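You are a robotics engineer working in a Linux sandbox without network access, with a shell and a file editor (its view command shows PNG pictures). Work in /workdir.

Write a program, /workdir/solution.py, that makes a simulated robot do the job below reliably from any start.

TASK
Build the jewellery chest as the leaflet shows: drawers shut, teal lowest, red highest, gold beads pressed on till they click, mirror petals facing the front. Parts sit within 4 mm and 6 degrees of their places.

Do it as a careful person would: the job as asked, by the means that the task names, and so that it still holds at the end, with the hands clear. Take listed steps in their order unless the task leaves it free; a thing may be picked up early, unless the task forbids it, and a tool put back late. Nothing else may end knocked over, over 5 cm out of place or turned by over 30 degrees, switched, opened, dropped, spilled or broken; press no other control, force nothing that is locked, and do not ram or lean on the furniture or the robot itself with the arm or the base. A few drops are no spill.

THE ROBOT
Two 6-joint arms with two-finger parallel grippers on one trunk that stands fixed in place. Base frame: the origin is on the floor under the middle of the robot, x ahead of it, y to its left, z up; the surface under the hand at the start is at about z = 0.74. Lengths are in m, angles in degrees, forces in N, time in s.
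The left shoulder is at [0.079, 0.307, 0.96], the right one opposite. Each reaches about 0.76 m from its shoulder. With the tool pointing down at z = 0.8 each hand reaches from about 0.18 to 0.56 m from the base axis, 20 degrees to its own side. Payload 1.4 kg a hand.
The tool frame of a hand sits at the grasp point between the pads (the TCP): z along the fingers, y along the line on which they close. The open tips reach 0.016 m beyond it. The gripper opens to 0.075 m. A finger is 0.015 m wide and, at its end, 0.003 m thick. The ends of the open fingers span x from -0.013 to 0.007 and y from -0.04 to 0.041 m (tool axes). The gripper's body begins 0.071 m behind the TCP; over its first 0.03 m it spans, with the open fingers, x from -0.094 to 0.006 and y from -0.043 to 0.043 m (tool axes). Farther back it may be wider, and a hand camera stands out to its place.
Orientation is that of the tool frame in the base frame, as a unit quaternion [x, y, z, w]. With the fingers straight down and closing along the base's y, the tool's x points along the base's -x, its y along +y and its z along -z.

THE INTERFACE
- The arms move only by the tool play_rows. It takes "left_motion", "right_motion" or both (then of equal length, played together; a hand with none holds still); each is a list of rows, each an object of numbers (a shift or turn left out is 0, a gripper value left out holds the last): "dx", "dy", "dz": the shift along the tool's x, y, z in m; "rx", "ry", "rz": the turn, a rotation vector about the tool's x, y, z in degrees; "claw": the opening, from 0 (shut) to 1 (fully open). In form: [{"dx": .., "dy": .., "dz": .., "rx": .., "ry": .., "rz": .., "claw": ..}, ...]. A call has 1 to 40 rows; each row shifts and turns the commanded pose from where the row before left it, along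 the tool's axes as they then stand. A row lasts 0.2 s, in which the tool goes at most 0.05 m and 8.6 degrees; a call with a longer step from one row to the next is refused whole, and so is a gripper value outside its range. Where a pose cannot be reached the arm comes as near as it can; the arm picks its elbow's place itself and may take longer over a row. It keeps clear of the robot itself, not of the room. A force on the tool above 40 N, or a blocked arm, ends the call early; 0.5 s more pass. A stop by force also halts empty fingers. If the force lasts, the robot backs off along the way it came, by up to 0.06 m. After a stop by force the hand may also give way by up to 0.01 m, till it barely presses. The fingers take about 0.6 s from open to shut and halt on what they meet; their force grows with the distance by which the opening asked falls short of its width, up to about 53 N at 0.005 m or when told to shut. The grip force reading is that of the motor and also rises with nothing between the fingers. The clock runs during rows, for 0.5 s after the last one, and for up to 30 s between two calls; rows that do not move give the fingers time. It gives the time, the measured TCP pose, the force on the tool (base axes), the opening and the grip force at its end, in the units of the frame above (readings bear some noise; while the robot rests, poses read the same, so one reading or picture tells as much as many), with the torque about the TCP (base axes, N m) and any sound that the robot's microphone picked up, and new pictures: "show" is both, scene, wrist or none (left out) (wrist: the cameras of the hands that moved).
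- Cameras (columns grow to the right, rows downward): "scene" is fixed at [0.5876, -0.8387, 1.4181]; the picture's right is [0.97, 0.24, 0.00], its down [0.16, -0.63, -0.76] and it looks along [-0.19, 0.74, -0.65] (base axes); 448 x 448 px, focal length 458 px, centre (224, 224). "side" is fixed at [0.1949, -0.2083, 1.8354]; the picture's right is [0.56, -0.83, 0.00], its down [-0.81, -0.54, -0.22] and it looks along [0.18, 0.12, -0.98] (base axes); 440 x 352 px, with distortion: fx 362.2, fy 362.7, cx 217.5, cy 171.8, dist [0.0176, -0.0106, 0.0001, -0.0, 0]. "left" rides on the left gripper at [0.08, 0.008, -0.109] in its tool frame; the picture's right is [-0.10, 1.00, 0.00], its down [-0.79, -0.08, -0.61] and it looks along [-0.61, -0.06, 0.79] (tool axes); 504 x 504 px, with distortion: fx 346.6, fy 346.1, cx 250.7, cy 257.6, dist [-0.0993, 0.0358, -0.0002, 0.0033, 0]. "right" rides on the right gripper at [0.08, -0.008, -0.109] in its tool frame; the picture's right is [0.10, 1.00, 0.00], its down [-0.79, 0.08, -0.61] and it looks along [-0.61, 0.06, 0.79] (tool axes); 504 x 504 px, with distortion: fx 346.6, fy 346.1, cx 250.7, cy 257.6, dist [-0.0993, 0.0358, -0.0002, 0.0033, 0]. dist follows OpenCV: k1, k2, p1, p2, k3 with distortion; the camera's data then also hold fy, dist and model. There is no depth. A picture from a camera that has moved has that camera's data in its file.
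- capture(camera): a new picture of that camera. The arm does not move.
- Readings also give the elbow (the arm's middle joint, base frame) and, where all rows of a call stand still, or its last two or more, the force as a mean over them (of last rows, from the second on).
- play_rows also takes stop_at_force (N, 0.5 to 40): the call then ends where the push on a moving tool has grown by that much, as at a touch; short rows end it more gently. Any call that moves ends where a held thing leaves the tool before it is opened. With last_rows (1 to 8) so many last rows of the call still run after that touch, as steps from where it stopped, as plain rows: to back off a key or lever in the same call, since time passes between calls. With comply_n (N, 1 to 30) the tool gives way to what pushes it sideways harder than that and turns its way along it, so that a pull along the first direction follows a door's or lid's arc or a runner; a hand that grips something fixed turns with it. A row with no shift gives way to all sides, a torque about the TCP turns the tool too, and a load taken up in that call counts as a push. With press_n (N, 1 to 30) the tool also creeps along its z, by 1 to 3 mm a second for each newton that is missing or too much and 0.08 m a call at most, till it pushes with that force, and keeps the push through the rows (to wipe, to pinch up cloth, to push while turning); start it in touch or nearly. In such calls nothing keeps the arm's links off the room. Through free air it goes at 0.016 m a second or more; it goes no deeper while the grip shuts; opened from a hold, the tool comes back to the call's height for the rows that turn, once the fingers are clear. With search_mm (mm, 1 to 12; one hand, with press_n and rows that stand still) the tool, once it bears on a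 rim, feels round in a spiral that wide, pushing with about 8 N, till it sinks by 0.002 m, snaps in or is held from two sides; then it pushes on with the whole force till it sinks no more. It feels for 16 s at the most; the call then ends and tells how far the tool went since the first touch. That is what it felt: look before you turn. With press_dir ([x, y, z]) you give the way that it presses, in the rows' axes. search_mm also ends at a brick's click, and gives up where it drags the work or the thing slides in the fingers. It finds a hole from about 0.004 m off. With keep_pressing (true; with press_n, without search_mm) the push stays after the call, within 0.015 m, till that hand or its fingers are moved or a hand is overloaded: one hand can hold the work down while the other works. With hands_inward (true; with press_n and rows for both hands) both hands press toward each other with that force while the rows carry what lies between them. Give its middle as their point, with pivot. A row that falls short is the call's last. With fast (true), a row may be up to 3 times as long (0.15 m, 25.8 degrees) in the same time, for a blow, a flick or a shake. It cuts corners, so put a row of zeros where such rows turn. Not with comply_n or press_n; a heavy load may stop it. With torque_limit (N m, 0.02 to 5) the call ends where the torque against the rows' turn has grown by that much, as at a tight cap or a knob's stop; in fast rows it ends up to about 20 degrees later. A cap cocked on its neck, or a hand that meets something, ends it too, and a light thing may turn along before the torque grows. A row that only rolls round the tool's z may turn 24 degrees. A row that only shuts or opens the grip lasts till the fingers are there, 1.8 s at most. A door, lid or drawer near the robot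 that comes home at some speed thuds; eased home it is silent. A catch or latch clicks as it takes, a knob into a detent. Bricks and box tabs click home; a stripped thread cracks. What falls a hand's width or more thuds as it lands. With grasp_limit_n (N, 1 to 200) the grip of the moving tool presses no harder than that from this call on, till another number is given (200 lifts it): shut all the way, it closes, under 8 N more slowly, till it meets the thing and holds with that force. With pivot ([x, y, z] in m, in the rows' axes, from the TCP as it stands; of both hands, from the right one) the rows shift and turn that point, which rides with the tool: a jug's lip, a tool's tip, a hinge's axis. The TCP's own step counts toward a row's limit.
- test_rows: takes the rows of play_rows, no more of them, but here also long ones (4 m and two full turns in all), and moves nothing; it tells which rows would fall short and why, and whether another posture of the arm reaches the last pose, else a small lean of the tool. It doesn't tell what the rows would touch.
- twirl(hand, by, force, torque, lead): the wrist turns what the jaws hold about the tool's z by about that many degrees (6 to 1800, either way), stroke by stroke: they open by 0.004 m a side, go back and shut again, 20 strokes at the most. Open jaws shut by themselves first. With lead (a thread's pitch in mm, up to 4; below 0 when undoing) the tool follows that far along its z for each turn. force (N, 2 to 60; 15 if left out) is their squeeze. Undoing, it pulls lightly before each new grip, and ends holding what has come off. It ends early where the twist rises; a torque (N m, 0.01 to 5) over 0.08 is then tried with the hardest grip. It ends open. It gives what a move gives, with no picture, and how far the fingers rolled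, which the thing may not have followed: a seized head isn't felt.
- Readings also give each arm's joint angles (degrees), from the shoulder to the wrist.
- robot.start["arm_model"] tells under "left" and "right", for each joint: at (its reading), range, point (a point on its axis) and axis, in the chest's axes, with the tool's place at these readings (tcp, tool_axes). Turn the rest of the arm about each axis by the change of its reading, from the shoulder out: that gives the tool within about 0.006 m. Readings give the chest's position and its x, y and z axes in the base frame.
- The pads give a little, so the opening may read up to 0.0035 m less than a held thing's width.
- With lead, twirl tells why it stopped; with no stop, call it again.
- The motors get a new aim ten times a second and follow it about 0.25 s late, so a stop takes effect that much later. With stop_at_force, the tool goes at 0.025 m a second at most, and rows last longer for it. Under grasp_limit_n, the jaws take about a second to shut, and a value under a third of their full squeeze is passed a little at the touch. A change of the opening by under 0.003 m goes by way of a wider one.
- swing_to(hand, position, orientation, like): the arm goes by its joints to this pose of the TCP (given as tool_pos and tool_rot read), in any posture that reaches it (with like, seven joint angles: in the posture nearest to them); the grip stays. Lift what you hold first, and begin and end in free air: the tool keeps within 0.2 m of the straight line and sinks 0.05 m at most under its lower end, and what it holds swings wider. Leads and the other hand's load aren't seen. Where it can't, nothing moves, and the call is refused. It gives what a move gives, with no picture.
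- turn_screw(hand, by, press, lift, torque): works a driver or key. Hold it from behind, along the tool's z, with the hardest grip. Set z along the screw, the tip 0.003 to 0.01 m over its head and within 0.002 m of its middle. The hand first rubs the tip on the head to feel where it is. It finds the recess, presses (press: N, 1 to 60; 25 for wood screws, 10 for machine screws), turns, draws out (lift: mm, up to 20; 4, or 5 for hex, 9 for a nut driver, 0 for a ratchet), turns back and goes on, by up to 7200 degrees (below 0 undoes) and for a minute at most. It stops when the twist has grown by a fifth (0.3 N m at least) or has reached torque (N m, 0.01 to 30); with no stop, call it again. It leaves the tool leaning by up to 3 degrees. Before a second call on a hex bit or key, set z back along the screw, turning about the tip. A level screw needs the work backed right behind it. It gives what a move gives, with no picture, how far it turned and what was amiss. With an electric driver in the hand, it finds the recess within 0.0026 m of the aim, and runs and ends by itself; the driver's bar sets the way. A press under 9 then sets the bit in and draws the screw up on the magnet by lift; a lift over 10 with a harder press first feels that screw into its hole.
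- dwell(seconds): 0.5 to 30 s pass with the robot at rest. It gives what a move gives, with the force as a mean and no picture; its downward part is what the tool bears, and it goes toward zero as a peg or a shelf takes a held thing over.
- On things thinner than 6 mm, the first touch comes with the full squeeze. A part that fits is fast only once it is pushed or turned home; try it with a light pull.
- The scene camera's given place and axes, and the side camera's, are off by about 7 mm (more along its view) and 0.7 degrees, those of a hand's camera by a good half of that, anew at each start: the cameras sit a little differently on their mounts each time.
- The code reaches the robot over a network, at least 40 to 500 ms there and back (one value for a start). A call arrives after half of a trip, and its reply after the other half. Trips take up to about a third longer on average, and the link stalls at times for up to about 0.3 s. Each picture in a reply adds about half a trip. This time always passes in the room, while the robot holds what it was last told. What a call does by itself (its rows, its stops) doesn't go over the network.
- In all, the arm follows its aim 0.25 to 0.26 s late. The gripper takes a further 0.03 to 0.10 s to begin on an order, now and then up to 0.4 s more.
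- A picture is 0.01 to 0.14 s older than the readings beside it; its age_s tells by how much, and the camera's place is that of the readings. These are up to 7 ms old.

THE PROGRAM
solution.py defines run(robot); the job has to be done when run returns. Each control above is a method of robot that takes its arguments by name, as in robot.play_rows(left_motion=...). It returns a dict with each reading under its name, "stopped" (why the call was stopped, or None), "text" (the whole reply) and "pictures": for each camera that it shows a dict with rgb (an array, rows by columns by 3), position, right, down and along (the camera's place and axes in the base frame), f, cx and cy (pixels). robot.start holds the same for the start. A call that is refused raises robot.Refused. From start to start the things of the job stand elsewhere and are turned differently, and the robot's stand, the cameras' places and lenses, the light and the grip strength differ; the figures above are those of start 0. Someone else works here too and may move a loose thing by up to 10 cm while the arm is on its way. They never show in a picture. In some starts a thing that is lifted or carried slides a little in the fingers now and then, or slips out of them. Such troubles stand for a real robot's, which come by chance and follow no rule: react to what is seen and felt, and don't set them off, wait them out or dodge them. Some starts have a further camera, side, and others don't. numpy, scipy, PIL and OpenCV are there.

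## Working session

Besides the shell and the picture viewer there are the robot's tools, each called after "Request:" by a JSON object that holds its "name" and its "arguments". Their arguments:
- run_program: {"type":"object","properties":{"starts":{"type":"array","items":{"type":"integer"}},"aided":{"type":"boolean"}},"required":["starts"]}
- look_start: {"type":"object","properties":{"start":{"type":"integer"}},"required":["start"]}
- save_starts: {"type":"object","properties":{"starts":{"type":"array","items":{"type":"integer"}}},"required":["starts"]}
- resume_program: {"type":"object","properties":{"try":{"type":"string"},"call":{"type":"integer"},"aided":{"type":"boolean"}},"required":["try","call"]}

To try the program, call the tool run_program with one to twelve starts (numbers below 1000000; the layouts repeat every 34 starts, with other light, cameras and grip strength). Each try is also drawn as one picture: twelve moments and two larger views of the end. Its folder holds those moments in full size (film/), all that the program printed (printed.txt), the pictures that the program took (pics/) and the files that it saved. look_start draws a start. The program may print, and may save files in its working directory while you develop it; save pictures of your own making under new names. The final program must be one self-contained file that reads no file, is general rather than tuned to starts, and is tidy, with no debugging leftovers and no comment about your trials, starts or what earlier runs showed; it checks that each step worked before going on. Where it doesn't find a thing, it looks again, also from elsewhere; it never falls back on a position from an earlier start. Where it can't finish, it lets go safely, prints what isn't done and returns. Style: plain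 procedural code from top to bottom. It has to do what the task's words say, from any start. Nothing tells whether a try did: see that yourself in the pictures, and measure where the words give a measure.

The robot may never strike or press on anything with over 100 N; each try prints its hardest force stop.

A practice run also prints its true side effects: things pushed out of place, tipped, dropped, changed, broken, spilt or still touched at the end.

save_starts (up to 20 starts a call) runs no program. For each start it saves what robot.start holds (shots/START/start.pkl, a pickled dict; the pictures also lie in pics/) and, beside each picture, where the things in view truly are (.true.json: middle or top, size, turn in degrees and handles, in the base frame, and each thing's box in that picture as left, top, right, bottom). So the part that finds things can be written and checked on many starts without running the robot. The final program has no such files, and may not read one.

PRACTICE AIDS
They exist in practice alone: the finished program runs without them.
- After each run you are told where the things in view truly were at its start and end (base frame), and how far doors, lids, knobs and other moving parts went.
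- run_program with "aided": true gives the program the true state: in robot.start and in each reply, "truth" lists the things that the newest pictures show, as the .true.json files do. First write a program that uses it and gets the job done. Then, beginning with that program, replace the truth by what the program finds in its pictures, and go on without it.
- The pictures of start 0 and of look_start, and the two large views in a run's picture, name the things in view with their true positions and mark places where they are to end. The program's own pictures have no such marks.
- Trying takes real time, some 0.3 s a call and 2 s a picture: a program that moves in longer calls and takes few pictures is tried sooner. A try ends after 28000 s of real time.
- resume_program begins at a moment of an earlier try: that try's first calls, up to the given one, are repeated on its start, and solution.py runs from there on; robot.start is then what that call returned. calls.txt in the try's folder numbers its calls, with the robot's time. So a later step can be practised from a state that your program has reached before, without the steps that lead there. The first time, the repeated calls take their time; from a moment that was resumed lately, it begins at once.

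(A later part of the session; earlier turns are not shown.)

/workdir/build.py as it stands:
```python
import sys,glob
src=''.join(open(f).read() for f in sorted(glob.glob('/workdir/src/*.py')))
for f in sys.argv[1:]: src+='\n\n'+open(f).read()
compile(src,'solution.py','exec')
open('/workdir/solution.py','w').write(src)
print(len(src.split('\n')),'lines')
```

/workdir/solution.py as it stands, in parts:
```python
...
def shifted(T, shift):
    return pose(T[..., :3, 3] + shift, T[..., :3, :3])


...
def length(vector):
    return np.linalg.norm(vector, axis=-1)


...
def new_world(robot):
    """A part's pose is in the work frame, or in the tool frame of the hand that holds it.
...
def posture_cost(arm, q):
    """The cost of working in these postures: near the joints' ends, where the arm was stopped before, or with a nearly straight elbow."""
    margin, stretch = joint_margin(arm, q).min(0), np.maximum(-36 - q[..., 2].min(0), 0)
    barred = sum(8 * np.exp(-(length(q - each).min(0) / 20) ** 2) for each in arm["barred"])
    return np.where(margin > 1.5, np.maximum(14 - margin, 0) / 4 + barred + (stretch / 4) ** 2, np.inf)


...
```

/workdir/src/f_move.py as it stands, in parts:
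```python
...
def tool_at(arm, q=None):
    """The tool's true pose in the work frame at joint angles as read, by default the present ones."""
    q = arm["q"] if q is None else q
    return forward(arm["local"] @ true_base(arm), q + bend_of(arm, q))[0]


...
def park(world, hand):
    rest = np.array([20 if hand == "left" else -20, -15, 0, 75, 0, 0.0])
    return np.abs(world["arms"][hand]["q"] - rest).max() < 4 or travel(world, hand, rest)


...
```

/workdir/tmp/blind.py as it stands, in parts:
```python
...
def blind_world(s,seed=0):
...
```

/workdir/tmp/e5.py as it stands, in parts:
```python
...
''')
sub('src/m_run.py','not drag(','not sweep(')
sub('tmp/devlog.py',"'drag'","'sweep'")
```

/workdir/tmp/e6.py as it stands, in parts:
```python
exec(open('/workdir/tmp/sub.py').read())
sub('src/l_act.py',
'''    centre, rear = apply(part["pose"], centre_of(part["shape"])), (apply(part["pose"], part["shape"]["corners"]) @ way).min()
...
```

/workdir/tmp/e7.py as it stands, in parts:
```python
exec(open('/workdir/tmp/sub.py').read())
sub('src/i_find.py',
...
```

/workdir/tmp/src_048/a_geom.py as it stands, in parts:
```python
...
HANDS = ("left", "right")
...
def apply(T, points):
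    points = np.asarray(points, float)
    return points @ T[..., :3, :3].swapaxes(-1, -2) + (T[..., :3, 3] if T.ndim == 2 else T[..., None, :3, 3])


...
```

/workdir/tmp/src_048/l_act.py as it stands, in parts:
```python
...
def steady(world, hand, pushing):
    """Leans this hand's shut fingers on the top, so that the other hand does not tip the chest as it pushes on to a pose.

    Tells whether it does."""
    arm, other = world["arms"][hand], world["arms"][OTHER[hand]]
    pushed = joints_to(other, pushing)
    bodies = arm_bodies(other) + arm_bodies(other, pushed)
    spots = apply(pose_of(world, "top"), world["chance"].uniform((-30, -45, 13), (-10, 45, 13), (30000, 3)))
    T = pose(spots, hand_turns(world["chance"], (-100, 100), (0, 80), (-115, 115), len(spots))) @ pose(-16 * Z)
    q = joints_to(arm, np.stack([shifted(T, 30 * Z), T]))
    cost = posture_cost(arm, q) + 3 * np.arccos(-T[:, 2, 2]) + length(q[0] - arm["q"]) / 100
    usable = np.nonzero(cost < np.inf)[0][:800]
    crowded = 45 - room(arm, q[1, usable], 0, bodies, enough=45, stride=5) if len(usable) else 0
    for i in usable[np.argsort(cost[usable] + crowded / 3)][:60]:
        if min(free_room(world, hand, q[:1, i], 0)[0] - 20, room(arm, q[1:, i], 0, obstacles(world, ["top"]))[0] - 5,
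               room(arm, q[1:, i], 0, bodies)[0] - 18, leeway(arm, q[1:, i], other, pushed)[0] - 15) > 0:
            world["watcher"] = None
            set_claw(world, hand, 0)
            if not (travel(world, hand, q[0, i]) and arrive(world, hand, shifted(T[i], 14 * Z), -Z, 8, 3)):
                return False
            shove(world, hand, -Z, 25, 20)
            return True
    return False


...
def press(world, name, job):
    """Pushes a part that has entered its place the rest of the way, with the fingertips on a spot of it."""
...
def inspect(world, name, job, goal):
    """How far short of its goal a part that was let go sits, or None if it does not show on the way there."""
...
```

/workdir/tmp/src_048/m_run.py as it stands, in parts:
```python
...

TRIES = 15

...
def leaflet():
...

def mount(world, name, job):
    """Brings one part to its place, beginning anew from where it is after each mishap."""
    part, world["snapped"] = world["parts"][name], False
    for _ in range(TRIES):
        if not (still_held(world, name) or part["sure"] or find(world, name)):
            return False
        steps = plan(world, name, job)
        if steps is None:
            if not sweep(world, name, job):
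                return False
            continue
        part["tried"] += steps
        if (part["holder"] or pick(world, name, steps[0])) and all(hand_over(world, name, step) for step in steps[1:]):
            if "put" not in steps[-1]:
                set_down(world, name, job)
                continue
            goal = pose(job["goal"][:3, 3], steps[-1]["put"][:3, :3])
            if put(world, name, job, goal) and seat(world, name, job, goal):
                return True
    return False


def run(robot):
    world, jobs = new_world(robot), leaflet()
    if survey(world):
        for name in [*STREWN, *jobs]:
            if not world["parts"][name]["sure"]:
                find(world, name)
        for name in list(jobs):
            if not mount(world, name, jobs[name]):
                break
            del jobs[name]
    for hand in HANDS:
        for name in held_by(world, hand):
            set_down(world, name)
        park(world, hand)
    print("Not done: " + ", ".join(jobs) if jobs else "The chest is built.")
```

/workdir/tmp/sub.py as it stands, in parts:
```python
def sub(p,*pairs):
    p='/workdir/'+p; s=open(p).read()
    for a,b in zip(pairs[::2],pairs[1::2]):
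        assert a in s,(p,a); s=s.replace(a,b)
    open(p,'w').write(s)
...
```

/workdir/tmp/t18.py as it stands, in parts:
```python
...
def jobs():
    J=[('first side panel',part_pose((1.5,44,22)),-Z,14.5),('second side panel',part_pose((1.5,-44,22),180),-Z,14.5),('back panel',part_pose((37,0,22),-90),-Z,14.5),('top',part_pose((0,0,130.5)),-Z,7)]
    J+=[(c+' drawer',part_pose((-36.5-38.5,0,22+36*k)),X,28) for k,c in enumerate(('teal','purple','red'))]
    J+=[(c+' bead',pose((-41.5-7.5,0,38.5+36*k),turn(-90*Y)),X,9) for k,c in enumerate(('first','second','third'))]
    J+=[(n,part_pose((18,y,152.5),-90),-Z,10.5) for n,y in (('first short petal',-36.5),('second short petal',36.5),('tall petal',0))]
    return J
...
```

View /workdir/tmp/m358.png

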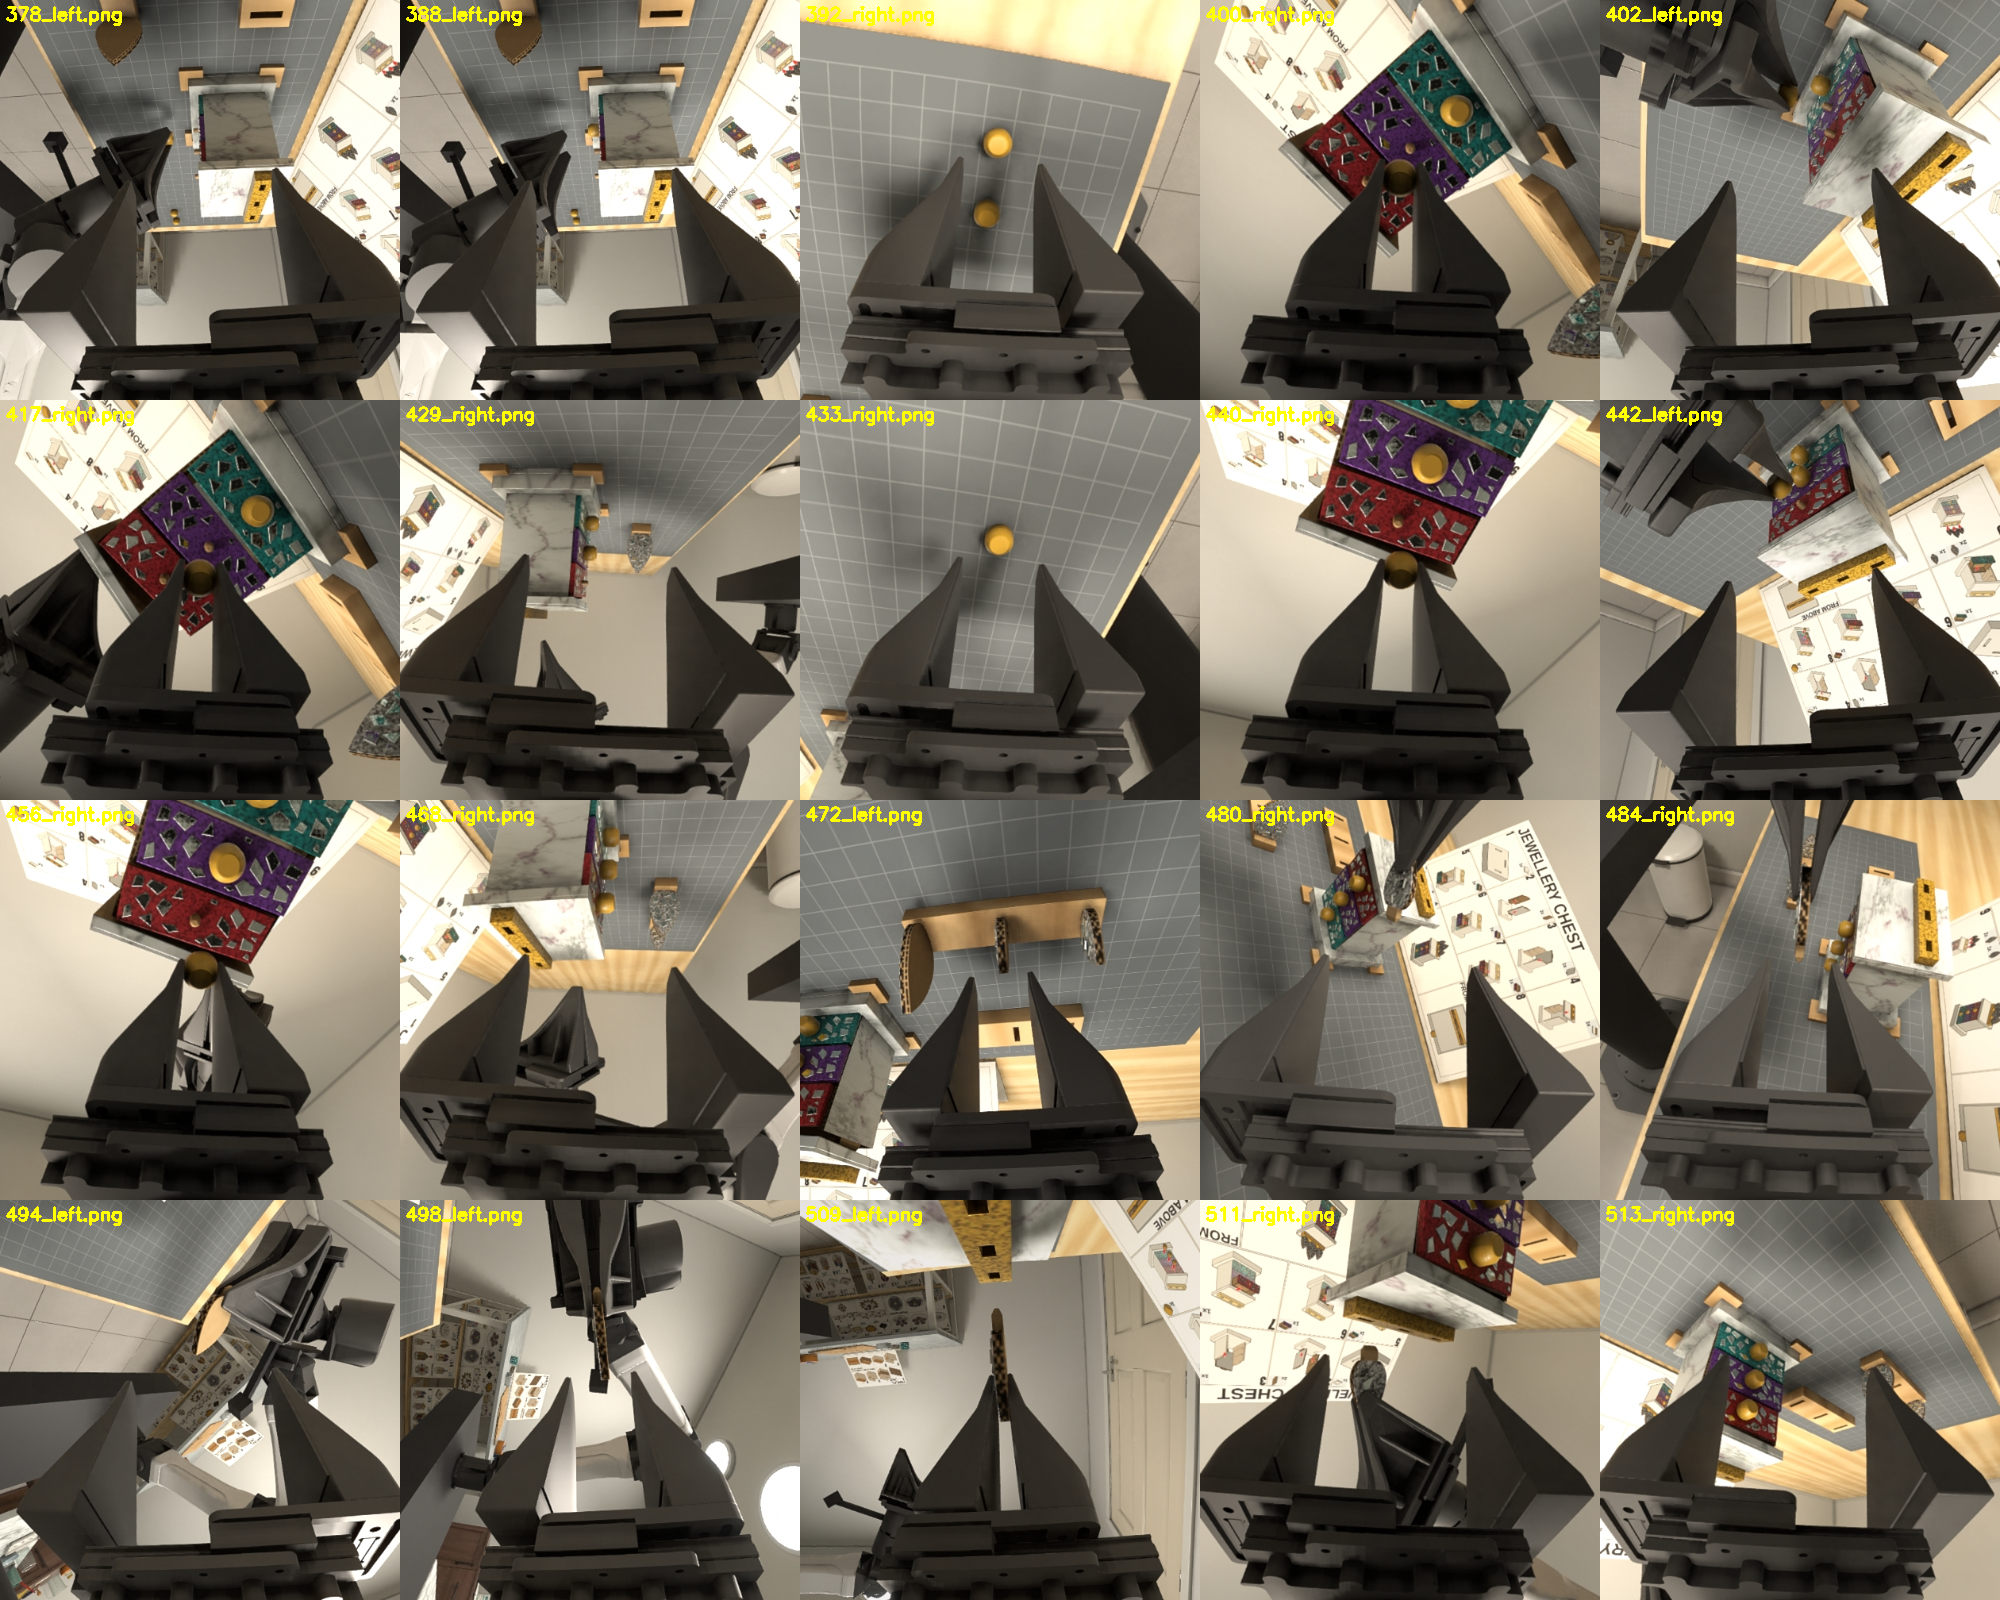

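```bash
cd /workdir && sed -n 600,660p runs/048_start358/log.txt | cut -c1-170; python - <<'E'
import glob,cv2,numpy as np
fs=sorted(glob.glob('runs/048_start358/pics/*.png'),key=lambda f:int(f.split('/')[-1].split('_')[0]))
ims=[]
for f in [fs[i] for i in (74,76,77,78,79,80,81,83,84,86,87,88)]:
    im=cv2.imread(f); im=cv2.resize(im,(504,504)); cv2.putText(im,f.split('/')[-1],(5,20),0,0.6,(0,255,255),2); ims.append(im)
cv2.imwrite('tmp/m358b.png',np.vstack([np.hstack(ims[i*4:i*4+4]) for i in range(3)]))
E
```

```text
  964 stroke l [1.1 0.5 4.8 -0.4 -0.4 0.1] 
  965 stroke l [0.2 0.6 -1.8 0.3 0 0] 
  968 stroke l [-1.1 -0.6 -0.3 -0.1 0.4 0.1] 
  970 stroke l [-0.8 0.1 0.2 0.2 0 -0.3] 
  973 stroke l from [-0.8 0.3 6.1] tip [1.9 -1.4 -7.7] F [1.5, 0.0, 2.2]
  973 pecked [1.8 -1.3 2.8 -0.2 -0.5 -0.1]
 973 > drive first short petal T[20.5 -36.5 152.5 0 0 -90] 0
  973 shove 4.83
  974   push [-0.2 -2.2 -0.4 -1.5 -0.3 -0.4] lead [0.2 3.4 -11.4 1.4 0.5 0.1] F [2.2, -0.6, 2.9]
  974   push [-0.4 -1.7 -1.1 -1.2 -0.5 -0.6] lead [0.3 3.9 -14.7 1.7 0.9 0.5] F [-2.5, 0.5, 1.3]
  975   push [0 -1.9 -1 -1.1 -0.6 -0.5] lead [0 4.8 -17 2.1 1.1 0.6] F [0.1, 0.6, 1.9]
 976 > let_go left 28.30 0
  978 claw left 28.30 -> 28.10
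980 > seat first short petal T[20.5 -36.5 152.5 0 0 -90]
 980 look#74 r  [-0.3 0.1 -0.2 0 0 -0.1]
 980 fit 74 top [0.9 0.1 0.5 -0.1 0 0.1] 0.29
 980 fit 74 short [1.1 -1.2 1.9 1.2 1.1 0.2] 0.55
 980 inspect 5.93 [1.1 -1.2 5.9 1.2 1.1 0.2]
 984 look#75 r  [-0.1 -2.3 -0.7 0.2 -0.1 -0.1]
 984 fit 75 top [-0.1 0.2 0 0 0 0.2] 0.34
 984 fit 75 short [0.4 -1 6.3 1.5 0.8 0.1] 0.48
 984 inspect 6.30 [0.4 -1 6.3 1.5 0.8 0.1]
 989 look#76 l  [-1 1.9 -0.4 -0.1 0 0.1]
 989 fit 76 top [-0.1 0.2 -0.2 -0.1 0 0.1] 0.44
 989 fit 76 short [0.2 0.1 -2.9 0 0.1 0.2] 0.56
 989 inspect -2.93 [0.2 0.1 -2.9 0 0.1 0.2]
989 ===== second short petal
989 plan second short petal 1.3s [('left', -5, 0, 26, 0.7, 0.0, -0.7, 5)] 
989 > pick second short petal
 998 stroke l [2.6 -2.6 0.9 -0.4 -0.6 -0.2] 
 1000 stroke l [-0.1 -0.3 0.5 -0.4 -0.1 -0.2] 
 1000 look#77 l  [-1 -0.8 -0.5 0 0 -0.1]
 1000 fit 77 short [0.3 -0.2 0.5 -0.1 0.1 -0.2] 0.81
 1000 > grip second short petal 27.50
  1002 stroke l [1.1 -0.3 1.5 -0.2 -0.1 0] 
  1004 stroke l [0 0.9 0 -0.1 0 -0.1] 
  1005 claw left 0.00 -> 6.60
1007 > put second short petal T[20.5 36.5 152.5 0 0 -90]
 1014 stroke l [-0.5 1.6 -2.7 0.8 0.1 0.3] 
 1016 stroke l [-1 -0.7 -0.4 0.1 0.5 -0.1] 
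 1016 > take_aim second short petal T[20.5 36.5 152.5 0 0 -90]
  1016 look#78 l  [0.3 -1.5 -0.1 0 0.1 -0.3]
  1016 fit 78 top [-0.3 0.3 0 0 0 0.9] 0.37
  1018 look#79 r  [2.5 -3.7 -1.4 0.3 0.1 0.1]
  1018 fit 79 top [0 0.1 0.4 -0.1 -0.1 0.3] 0.33
  1018 > follow_board right
   1024 board T[-1 1.7 0 0 -0.2 0.2]
  1024 < follow_board False 
  1029 look#80 r  [0.9 -1.2 0.2 0 0 -0.1]
  1029 fit 80 top [1.7 -0.6 0.3 0 0 0.3] 0.40
  1032 look#81 r  [0.2 0.2 -0.7 -0.1 -0.1 -0.1]
  1032 fit 81 top [1.7 -0.4 0.2 0 0.1 -0.6] 0.31
  1035 look#82 r  [-0.1 0.4 0.4 -0.1 -0.1 0]
  1035 fit 82 top [1.5 -0.6 0.2 0 0 0] 0.41
 1037 stroke l [-0.1 -0.5 0 0 -0.2 -0.3] 
 1037 > take_aim second short petal T[20.5 36.5 152.5 0 0 -90]
  1037 look#83 l  [0 -1.6 0 0 0 -0.2]
  1037 fit 83 top [-0.3 0.4 0 0 0 0.8] 0.37
  1041 look#84 r  [-3.2 -0.7 1.8 0 0.1 -0.1]
  1041 fit 84 top [0.5 -1.7 0.1 0 0 0.5] 0.44
  1041 > follow_board right
```

View /workdir/tmp/m358b.png

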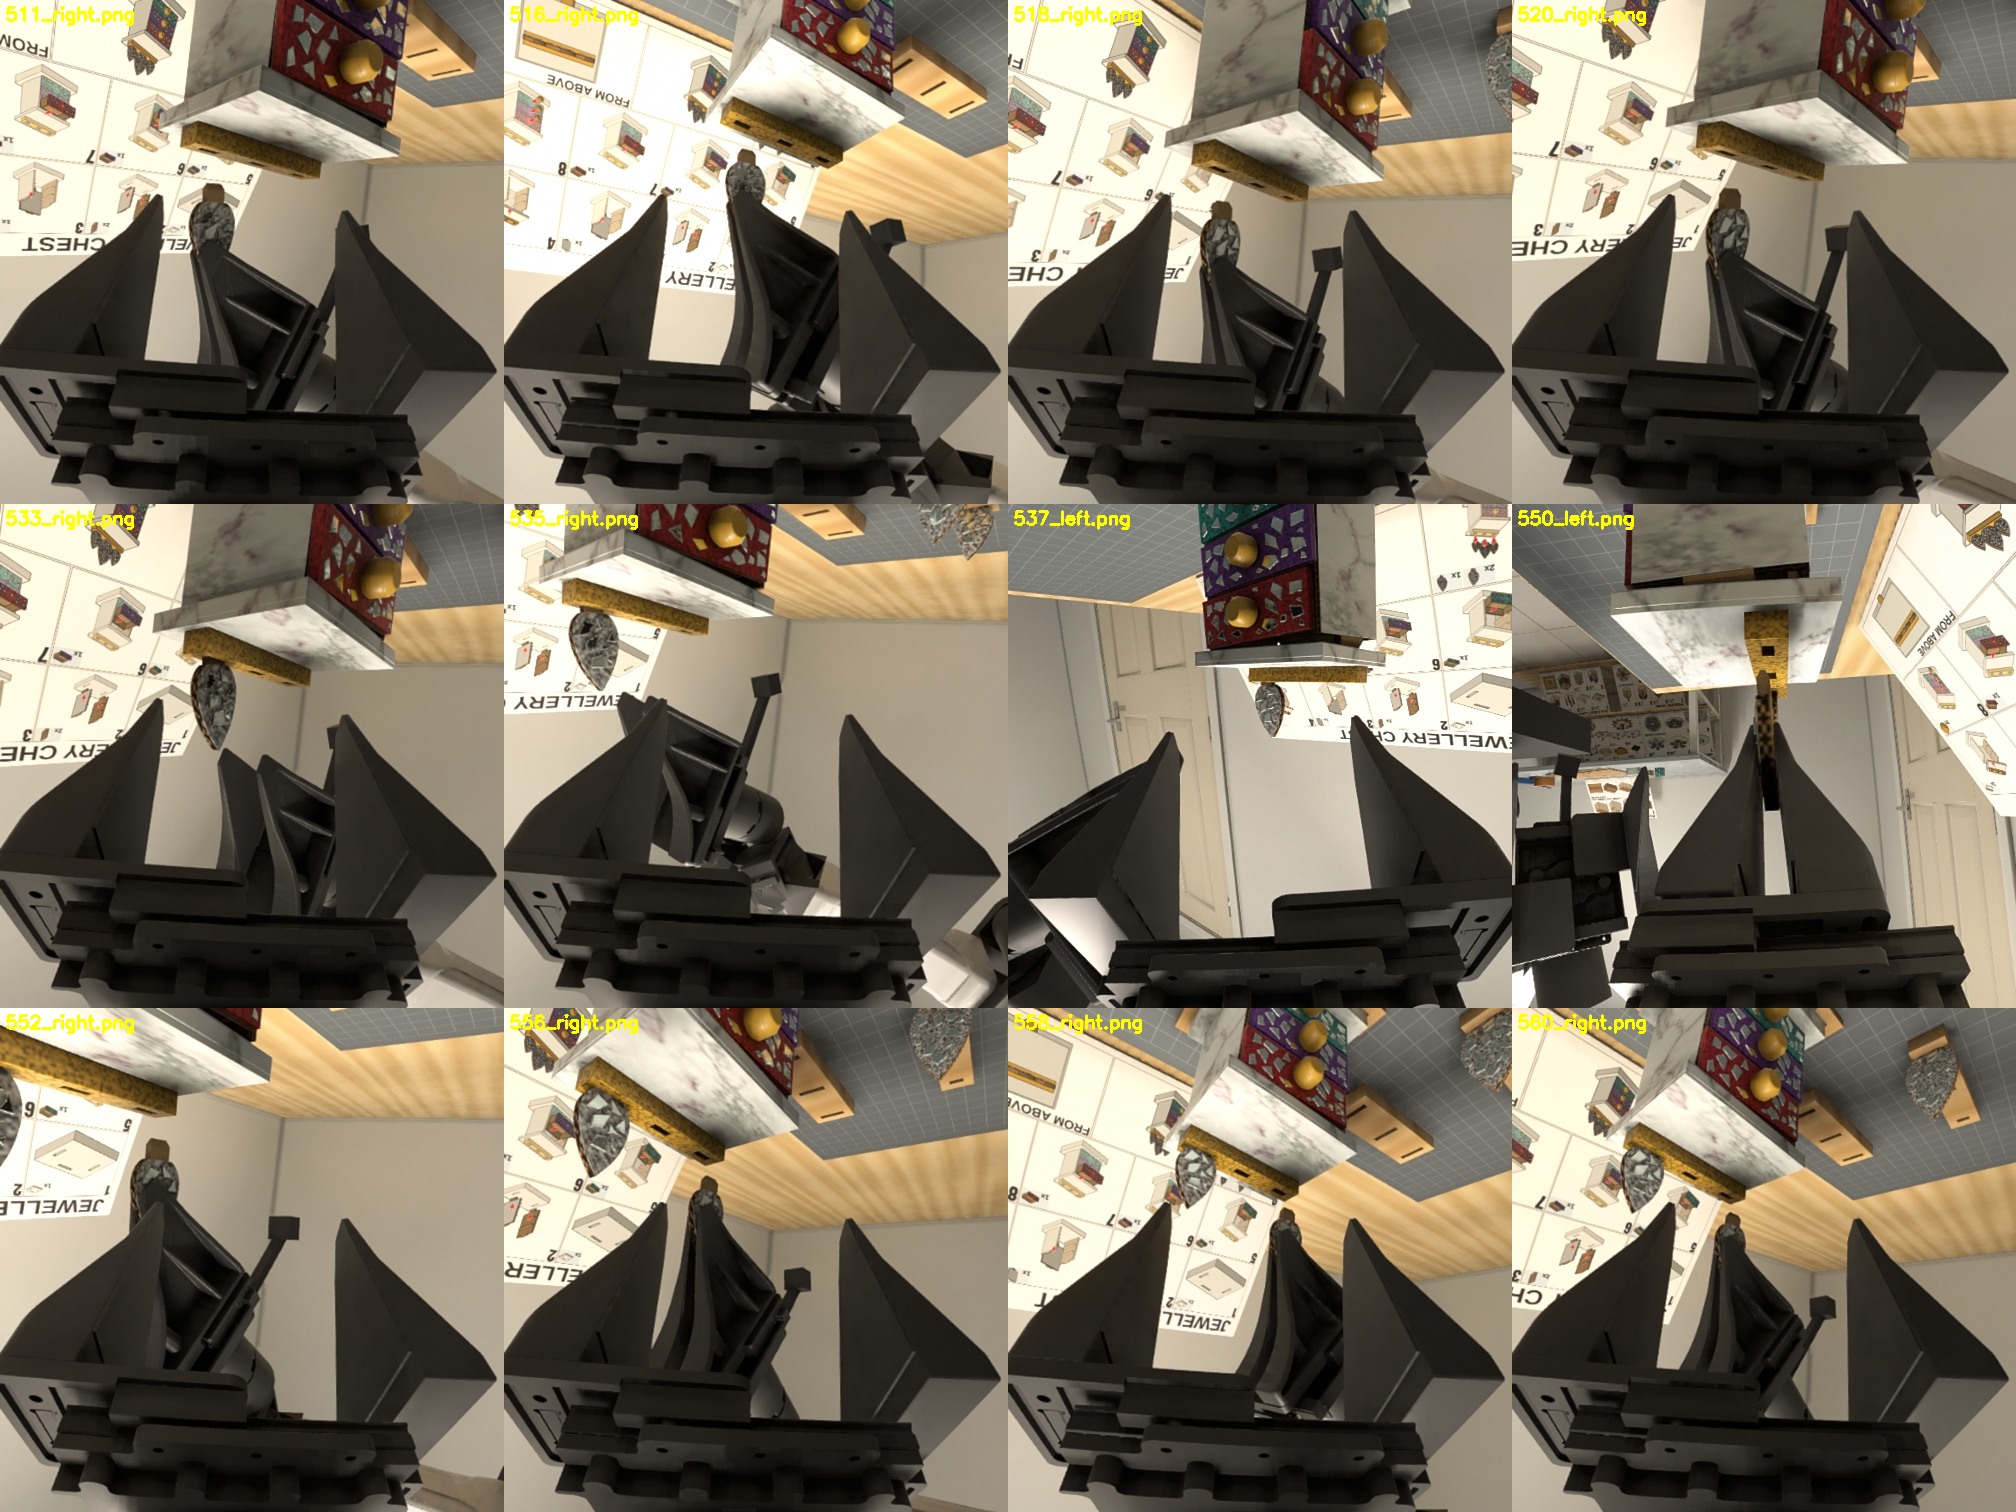

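```bash
cd /workdir && python - <<'E'
exec(open('/workdir/tmp/sub.py').read())
sub('src/l_act.py',
'''world["chance"].uniform((-30, -45, 13), (-10, 45, 13), (30000, 3)))''',
'''world["chance"].uniform((-27, -35, 13), (-8, 35, 13), (30000, 3)))''',
'''    cost = posture_cost(arm, q) + 3 * np.arccos(-T[:, 2, 2]) + length(q[0] - arm["q"]) / 100
''',
'''    # Leaning on the top near its rim would lever it off its tabs.
    cost = posture_cost(arm, q) + 3 * np.arccos(-T[:, 2, 2]) + length(q[0] - arm["q"]) / 100 + (length(spots[:, :2]) / 30) ** 4
''')
sub('src/m_run.py','TRIES = 15','TRIES = 9',
'''def mount(world, name, job):''',
'''def reseat(world, name, job):
    """Presses a part home again if the work on others has lifted it."""
    part = world["parts"][name]
    goal, world["watcher"] = part["pose"], None
    for _ in range(2):
        short = inspect(world, name, job, goal)
        if short is not None and short < 1.5:
            break
        part["pose"] = shifted(goal, -(short or 4) * job["way"])
        press(world, name, job)
    part["pose"] = goal


def mount(world, name, job):''',
'''    world, jobs = new_world(robot), leaflet()
''','''    world, jobs = new_world(robot), leaflet()
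    left = list(jobs)
''',
'''        for name in list(jobs):
            if not mount(world, name, jobs[name]):
                break
            del jobs[name]
''','''        while left and mount(world, left[0], jobs[left[0]]):
            if left.pop(0) == "third bead":
                reseat(world, "top", jobs["top"])
''',
'''", ".join(jobs) if jobs else''','''", ".join(left) if left else''')
E
python build.py && python tmp/lint.py | grep -i undefined; tail -25 solution.py; cat tmp/blind.py | head -60; nproc
```

```text
2181 lines
        if (part["holder"] or pick(world, name, steps[0])) and all(hand_over(world, name, step) for step in steps[1:]):
            if "put" not in steps[-1]:
                set_down(world, name, job)
                continue
            goal = pose(job["goal"][:3, 3], steps[-1]["put"][:3, :3])
            if put(world, name, job, goal) and seat(world, name, job, goal):
                return True
    return False


def run(robot):
    world, jobs = new_world(robot), leaflet()
    left = list(jobs)
    if survey(world):
        for name in [*STREWN, *jobs]:
            if not world["parts"][name]["sure"]:
                find(world, name)
        while left and mount(world, left[0], jobs[left[0]]):
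            if left.pop(0) == "third bead":
                reseat(world, "top", jobs["top"])
    for hand in HANDS:
        for name in held_by(world, hand):
            set_down(world, name)
        park(world, hand)
    print("Not done: " + ", ".join(left) if left else "The chest is built.")
"blind kinematic run: python blind.py start... [-v] [-f job]"
exec(open('/workdir/dev.py').read())
import time
FRICTION[:]=0
args=sys.argv[1:]; VERB='-v' in args
FROM=args[args.index('-f')+1] if '-f' in args else None
PATH=[]; ROWS=[0]; EXPECT=[0]; NOTES=[]; LOOKS=[0]
def play(world,hand,aims,claw=None,**o):
    a=world['arms'][hand]
    for n in held_by(world,hand) if len(aims)>7 and world.get('real') else []: PATH.append((n,apply(tool_at(a,np.array(aims)-a['bias'])@world['parts'][n]['pose'],[centre_of(world['parts'][n]['shape'])])[:,0]))
    a['aim']=np.array(aims[-1]); a['q']=a['aim']-a['bias']; ROWS[0]+=len(aims)+3
    if claw is not None: a['gap']=max(claw,EXPECT[0]) if claw==0 else claw
    return True
def resync(w,h): pass
def look(world,hand): LOOKS[0]+=1; return {'placed':True,'camera':hand,'hand':[],'pose':true_camera(world['arms'][hand],world['arms'][hand]['q'])[0]}
def refit(world,view,name,doubt,T=None,**k): return (world['parts'][name]['pose'] if T is None else T),0.9,1.0
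def sight_peg(*a): pass
take_picture=look
def pose_on_board(*a): return None
def see_held(*a,**k): return np.True_
def anchor(*a): return np.bool_(np.random.rand()<0.7)
def thrust(*a): return 0
def shove(world,hand,way,distance,most=10):
    a=world['arms'][hand]; held=held_by(world,hand)
    d=min(distance,(JOB['goal']-pose_of(world,held[0]))[:3,3]@way) if held else distance-3
    world['snapped']|=bool(held) and JOB['snaps']
    play(world,hand,[joints_to(a,shifted(tool_at(a),d*way))+a['bias']]); return d
_grip=grip
def grip(world,name,step,opening):
    EXPECT[0]=step['width']-.5
    try: return _grip(world,name,step,opening)
    finally: EXPECT[0]=0
CPU={}
def wrap(n,bad=lambda r:r is None or r is False):
    f=globals()[n]
    def g(*a,**k):
        t=time.process_time(); r=f(*a,**k); CPU[n]=CPU.get(n,0)+time.process_time()-t
        if n!='set_down' and bad(r) and a[0].get('real') and (n!='plan' or 'fall' not in sys.argv[0]): NOTES.append(n+' FAILED')
        if n=='sweep' and r: NOTES.append('DRAG')
        if n=='plan' and r and a[0].get('real'): NOTES.append(' '.join('%s%s'%(s['hand'][0],s['grasp'][:3,3].round().astype(int).tolist()) for s in r).replace(', ',' ')+' %.0fs'%(time.process_time()-t))
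        return r
    globals()[n]=g
for n in ('travel','viewpoint','look_aslant','plan','press','pick','hand_over','put','seat','arrive','steady','sweep','set_down'): wrap(n)
def blind_world(s,seed=0):
    class R: start=load(s)
    w=new_world(R); org=origin(s); rng=np.random.default_rng(s+seed); w['reply']={'text':''}; w['real']=True
    for a in w['arms'].values(): a['board']=pose(org); a['stray']=False; a['error'][OFFSET]=rng.normal(size=6)*ERROR_SPREAD[OFFSET]
    beads=[n for n in STREWN if 'bead' in n]; tb=[]
    for t in truth(s):
        c=np.array(t['centre'])*1000-org
        if 'chest top' in t['name']: w['parts']['top']['pose']=part_pose(c*(1,1,0),t['yaw']+90)
        if 'bead' in t['name']: tb.append(c)
    for n,c in zip(beads,sorted(tb,key=lambda c:-c[1])): w['parts'][n]['pose']=part_pose((c[0],c[1],7.5))
    for p in w['parts'].values(): p['known']=p['sure']=True
    return w,org
TRIES=1; cache={}
if __name__=='__main__':
  for s in [int(a) for a in args if a.isdigit()]:
    w,org=blind_world(s); w.update(cache); CPU.clear(); ROWS[0]=LOOKS[0]=0; out=[]; on=FROM is None
    for h in HANDS: park(w,h)
2
```

```bash
cd /workdir && sed -n 60,90p tmp/blind.py; cat > tmp/blind_rs.py <<'E'
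src=open('/workdir/tmp/blind.py').read().split("if __name__=='__main__':")[0]
exec(src)
_sh=shove
SP=[]
def shove(world,hand,way,distance,most=10):
    if most==20: SP.append(apply(tool_at(world['arms'][hand]),16*Z).round().tolist())
    return _sh(world,hand,way,distance,most)
for s in [int(a) for a in args if a.isdigit()]:
    w,org=blind_world(s); w.update(cache); jobs=leaflet(); NOTES.clear(); SP.clear(); t0=time.time()
    for h in HANDS: park(w,h)
    for n,JOB in jobs.items():
        if 'petal' in n: break
        if n in('second bead','third bead'): NOTES.append(mount(w,n,JOB))
        w['parts'][n]['pose']=JOB['goal']
    JOB=jobs['top']; reseat(w,'top',JOB); _i=inspect; seq=[None,0.3]
    inspect=lambda *a: seq.pop(0)
    reseat(w,'top',JOB); inspect=_i
    print(s,NOTES,SP,np.abs(w['parts']['top']['pose']-JOB['goal']).max(),round(time.time()-t0),flush=True)
E
export OMP_NUM_THREADS=1; (timeout 75 python tmp/blind_rs.py 12 6 18 23 > tmp/rs1.txt 2>&1 &) ; timeout 75 python tmp/blind_rs.py 4 24 10 1 > tmp/rs2.txt 2>&1; sleep 1; cat tmp/rs1.txt tmp/rs2.txt
```

```text
    for h in HANDS: park(w,h)
    for name,JOB in leaflet().items():
        on=on or name.startswith(FROM); NOTES.clear()
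        ok=mount(w,name,JOB) if on else True
        if VERB and on or not ok or any('FAILED' in n for n in NOTES): out.append('   %-18s %s %s'%(name,'ok' if ok else 'NOT DONE',' | '.join(NOTES)))
        w['parts'][name].update(pose=JOB['goal'],holder=None)
        if not ok:
            for h in HANDS: a=w['arms'][h]; a['q']=a['aim']=np.array([20 if h=='left' else -20,-15,0,75,0,0.])
    print(s,org.round(),between_arms(w).round(),'robot %.0fs looks %d cpu'%(ROWS[0]*.2,LOOKS[0]),{k:int(CPU[k]) for k in ('travel','viewpoint','plan','steady')}); print('\n'.join(out),flush=True)
    pickle.dump(PATH,open(f'/workdir/tmp/path{s}.pkl','wb')); PATH.clear()
    cache={k:v for k,v in w.items() if 'grasps' in k}
12 ['r[0 0 12] 1s', True, 'r[-1 0 12] 1s', True] [[-15.0, 10.0, 157.0], [-10.0, 19.0, 157.0]] 0.0 12
6 ['r[3 0 12] 1s', True, 'r[1 0 12] 1s', True] [[-10.0, -9.0, 157.0], [-13.0, 28.0, 157.0]] 0.0 14
18 ['r[1 0 12] 2s', True, 'r[1 0 12] 1s', True] [[-10.0, 14.0, 157.0], [-16.0, -6.0, 157.0]] 0.0 14
23 ['r[-1 0 12] 1s', True, 'r[-1 0 12] 1s', True] [[-21.0, 31.0, 157.0], [-13.0, 10.0, 157.0]] 0.0 11
4 ['r[1 0 12] 1s', True, 'r[1 0 12] 1s', True] [[-21.0, 13.0, 157.0], [-10.0, 31.0, 157.0]] 0.0 12
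24 ['r[1 0 12] 2s', True, 'r[-3 0 12] 2s', True] [[-17.0, -8.0, 157.0], [-7.0, 11.0, 157.0]] 0.0 19
10 ['r[-1 0 12] 1s', True, 'r[-1 0 12] 1s', True] [[-9.0, -1.0, 157.0], [-6.0, 16.0, 157.0]] 0.0 12
1 ['r[-3 0 12] 1s', True, 'r[1 0 12] 1s', True] [[-7.0, 19.0, 157.0], [-11.0, 24.0, 157.0]] 0.0 14
```

```bash
cd /workdir && python build.py && cp -r src tmp/src_049 && cp solution.py tmp/solution_049.py && grep -n "open(\|truth\|pickle\|imwrite\|print(" solution.py
```

```text
2181 lines
2180:    print("Not done: " + ", ".join(left) if left else "The chest is built.")
```

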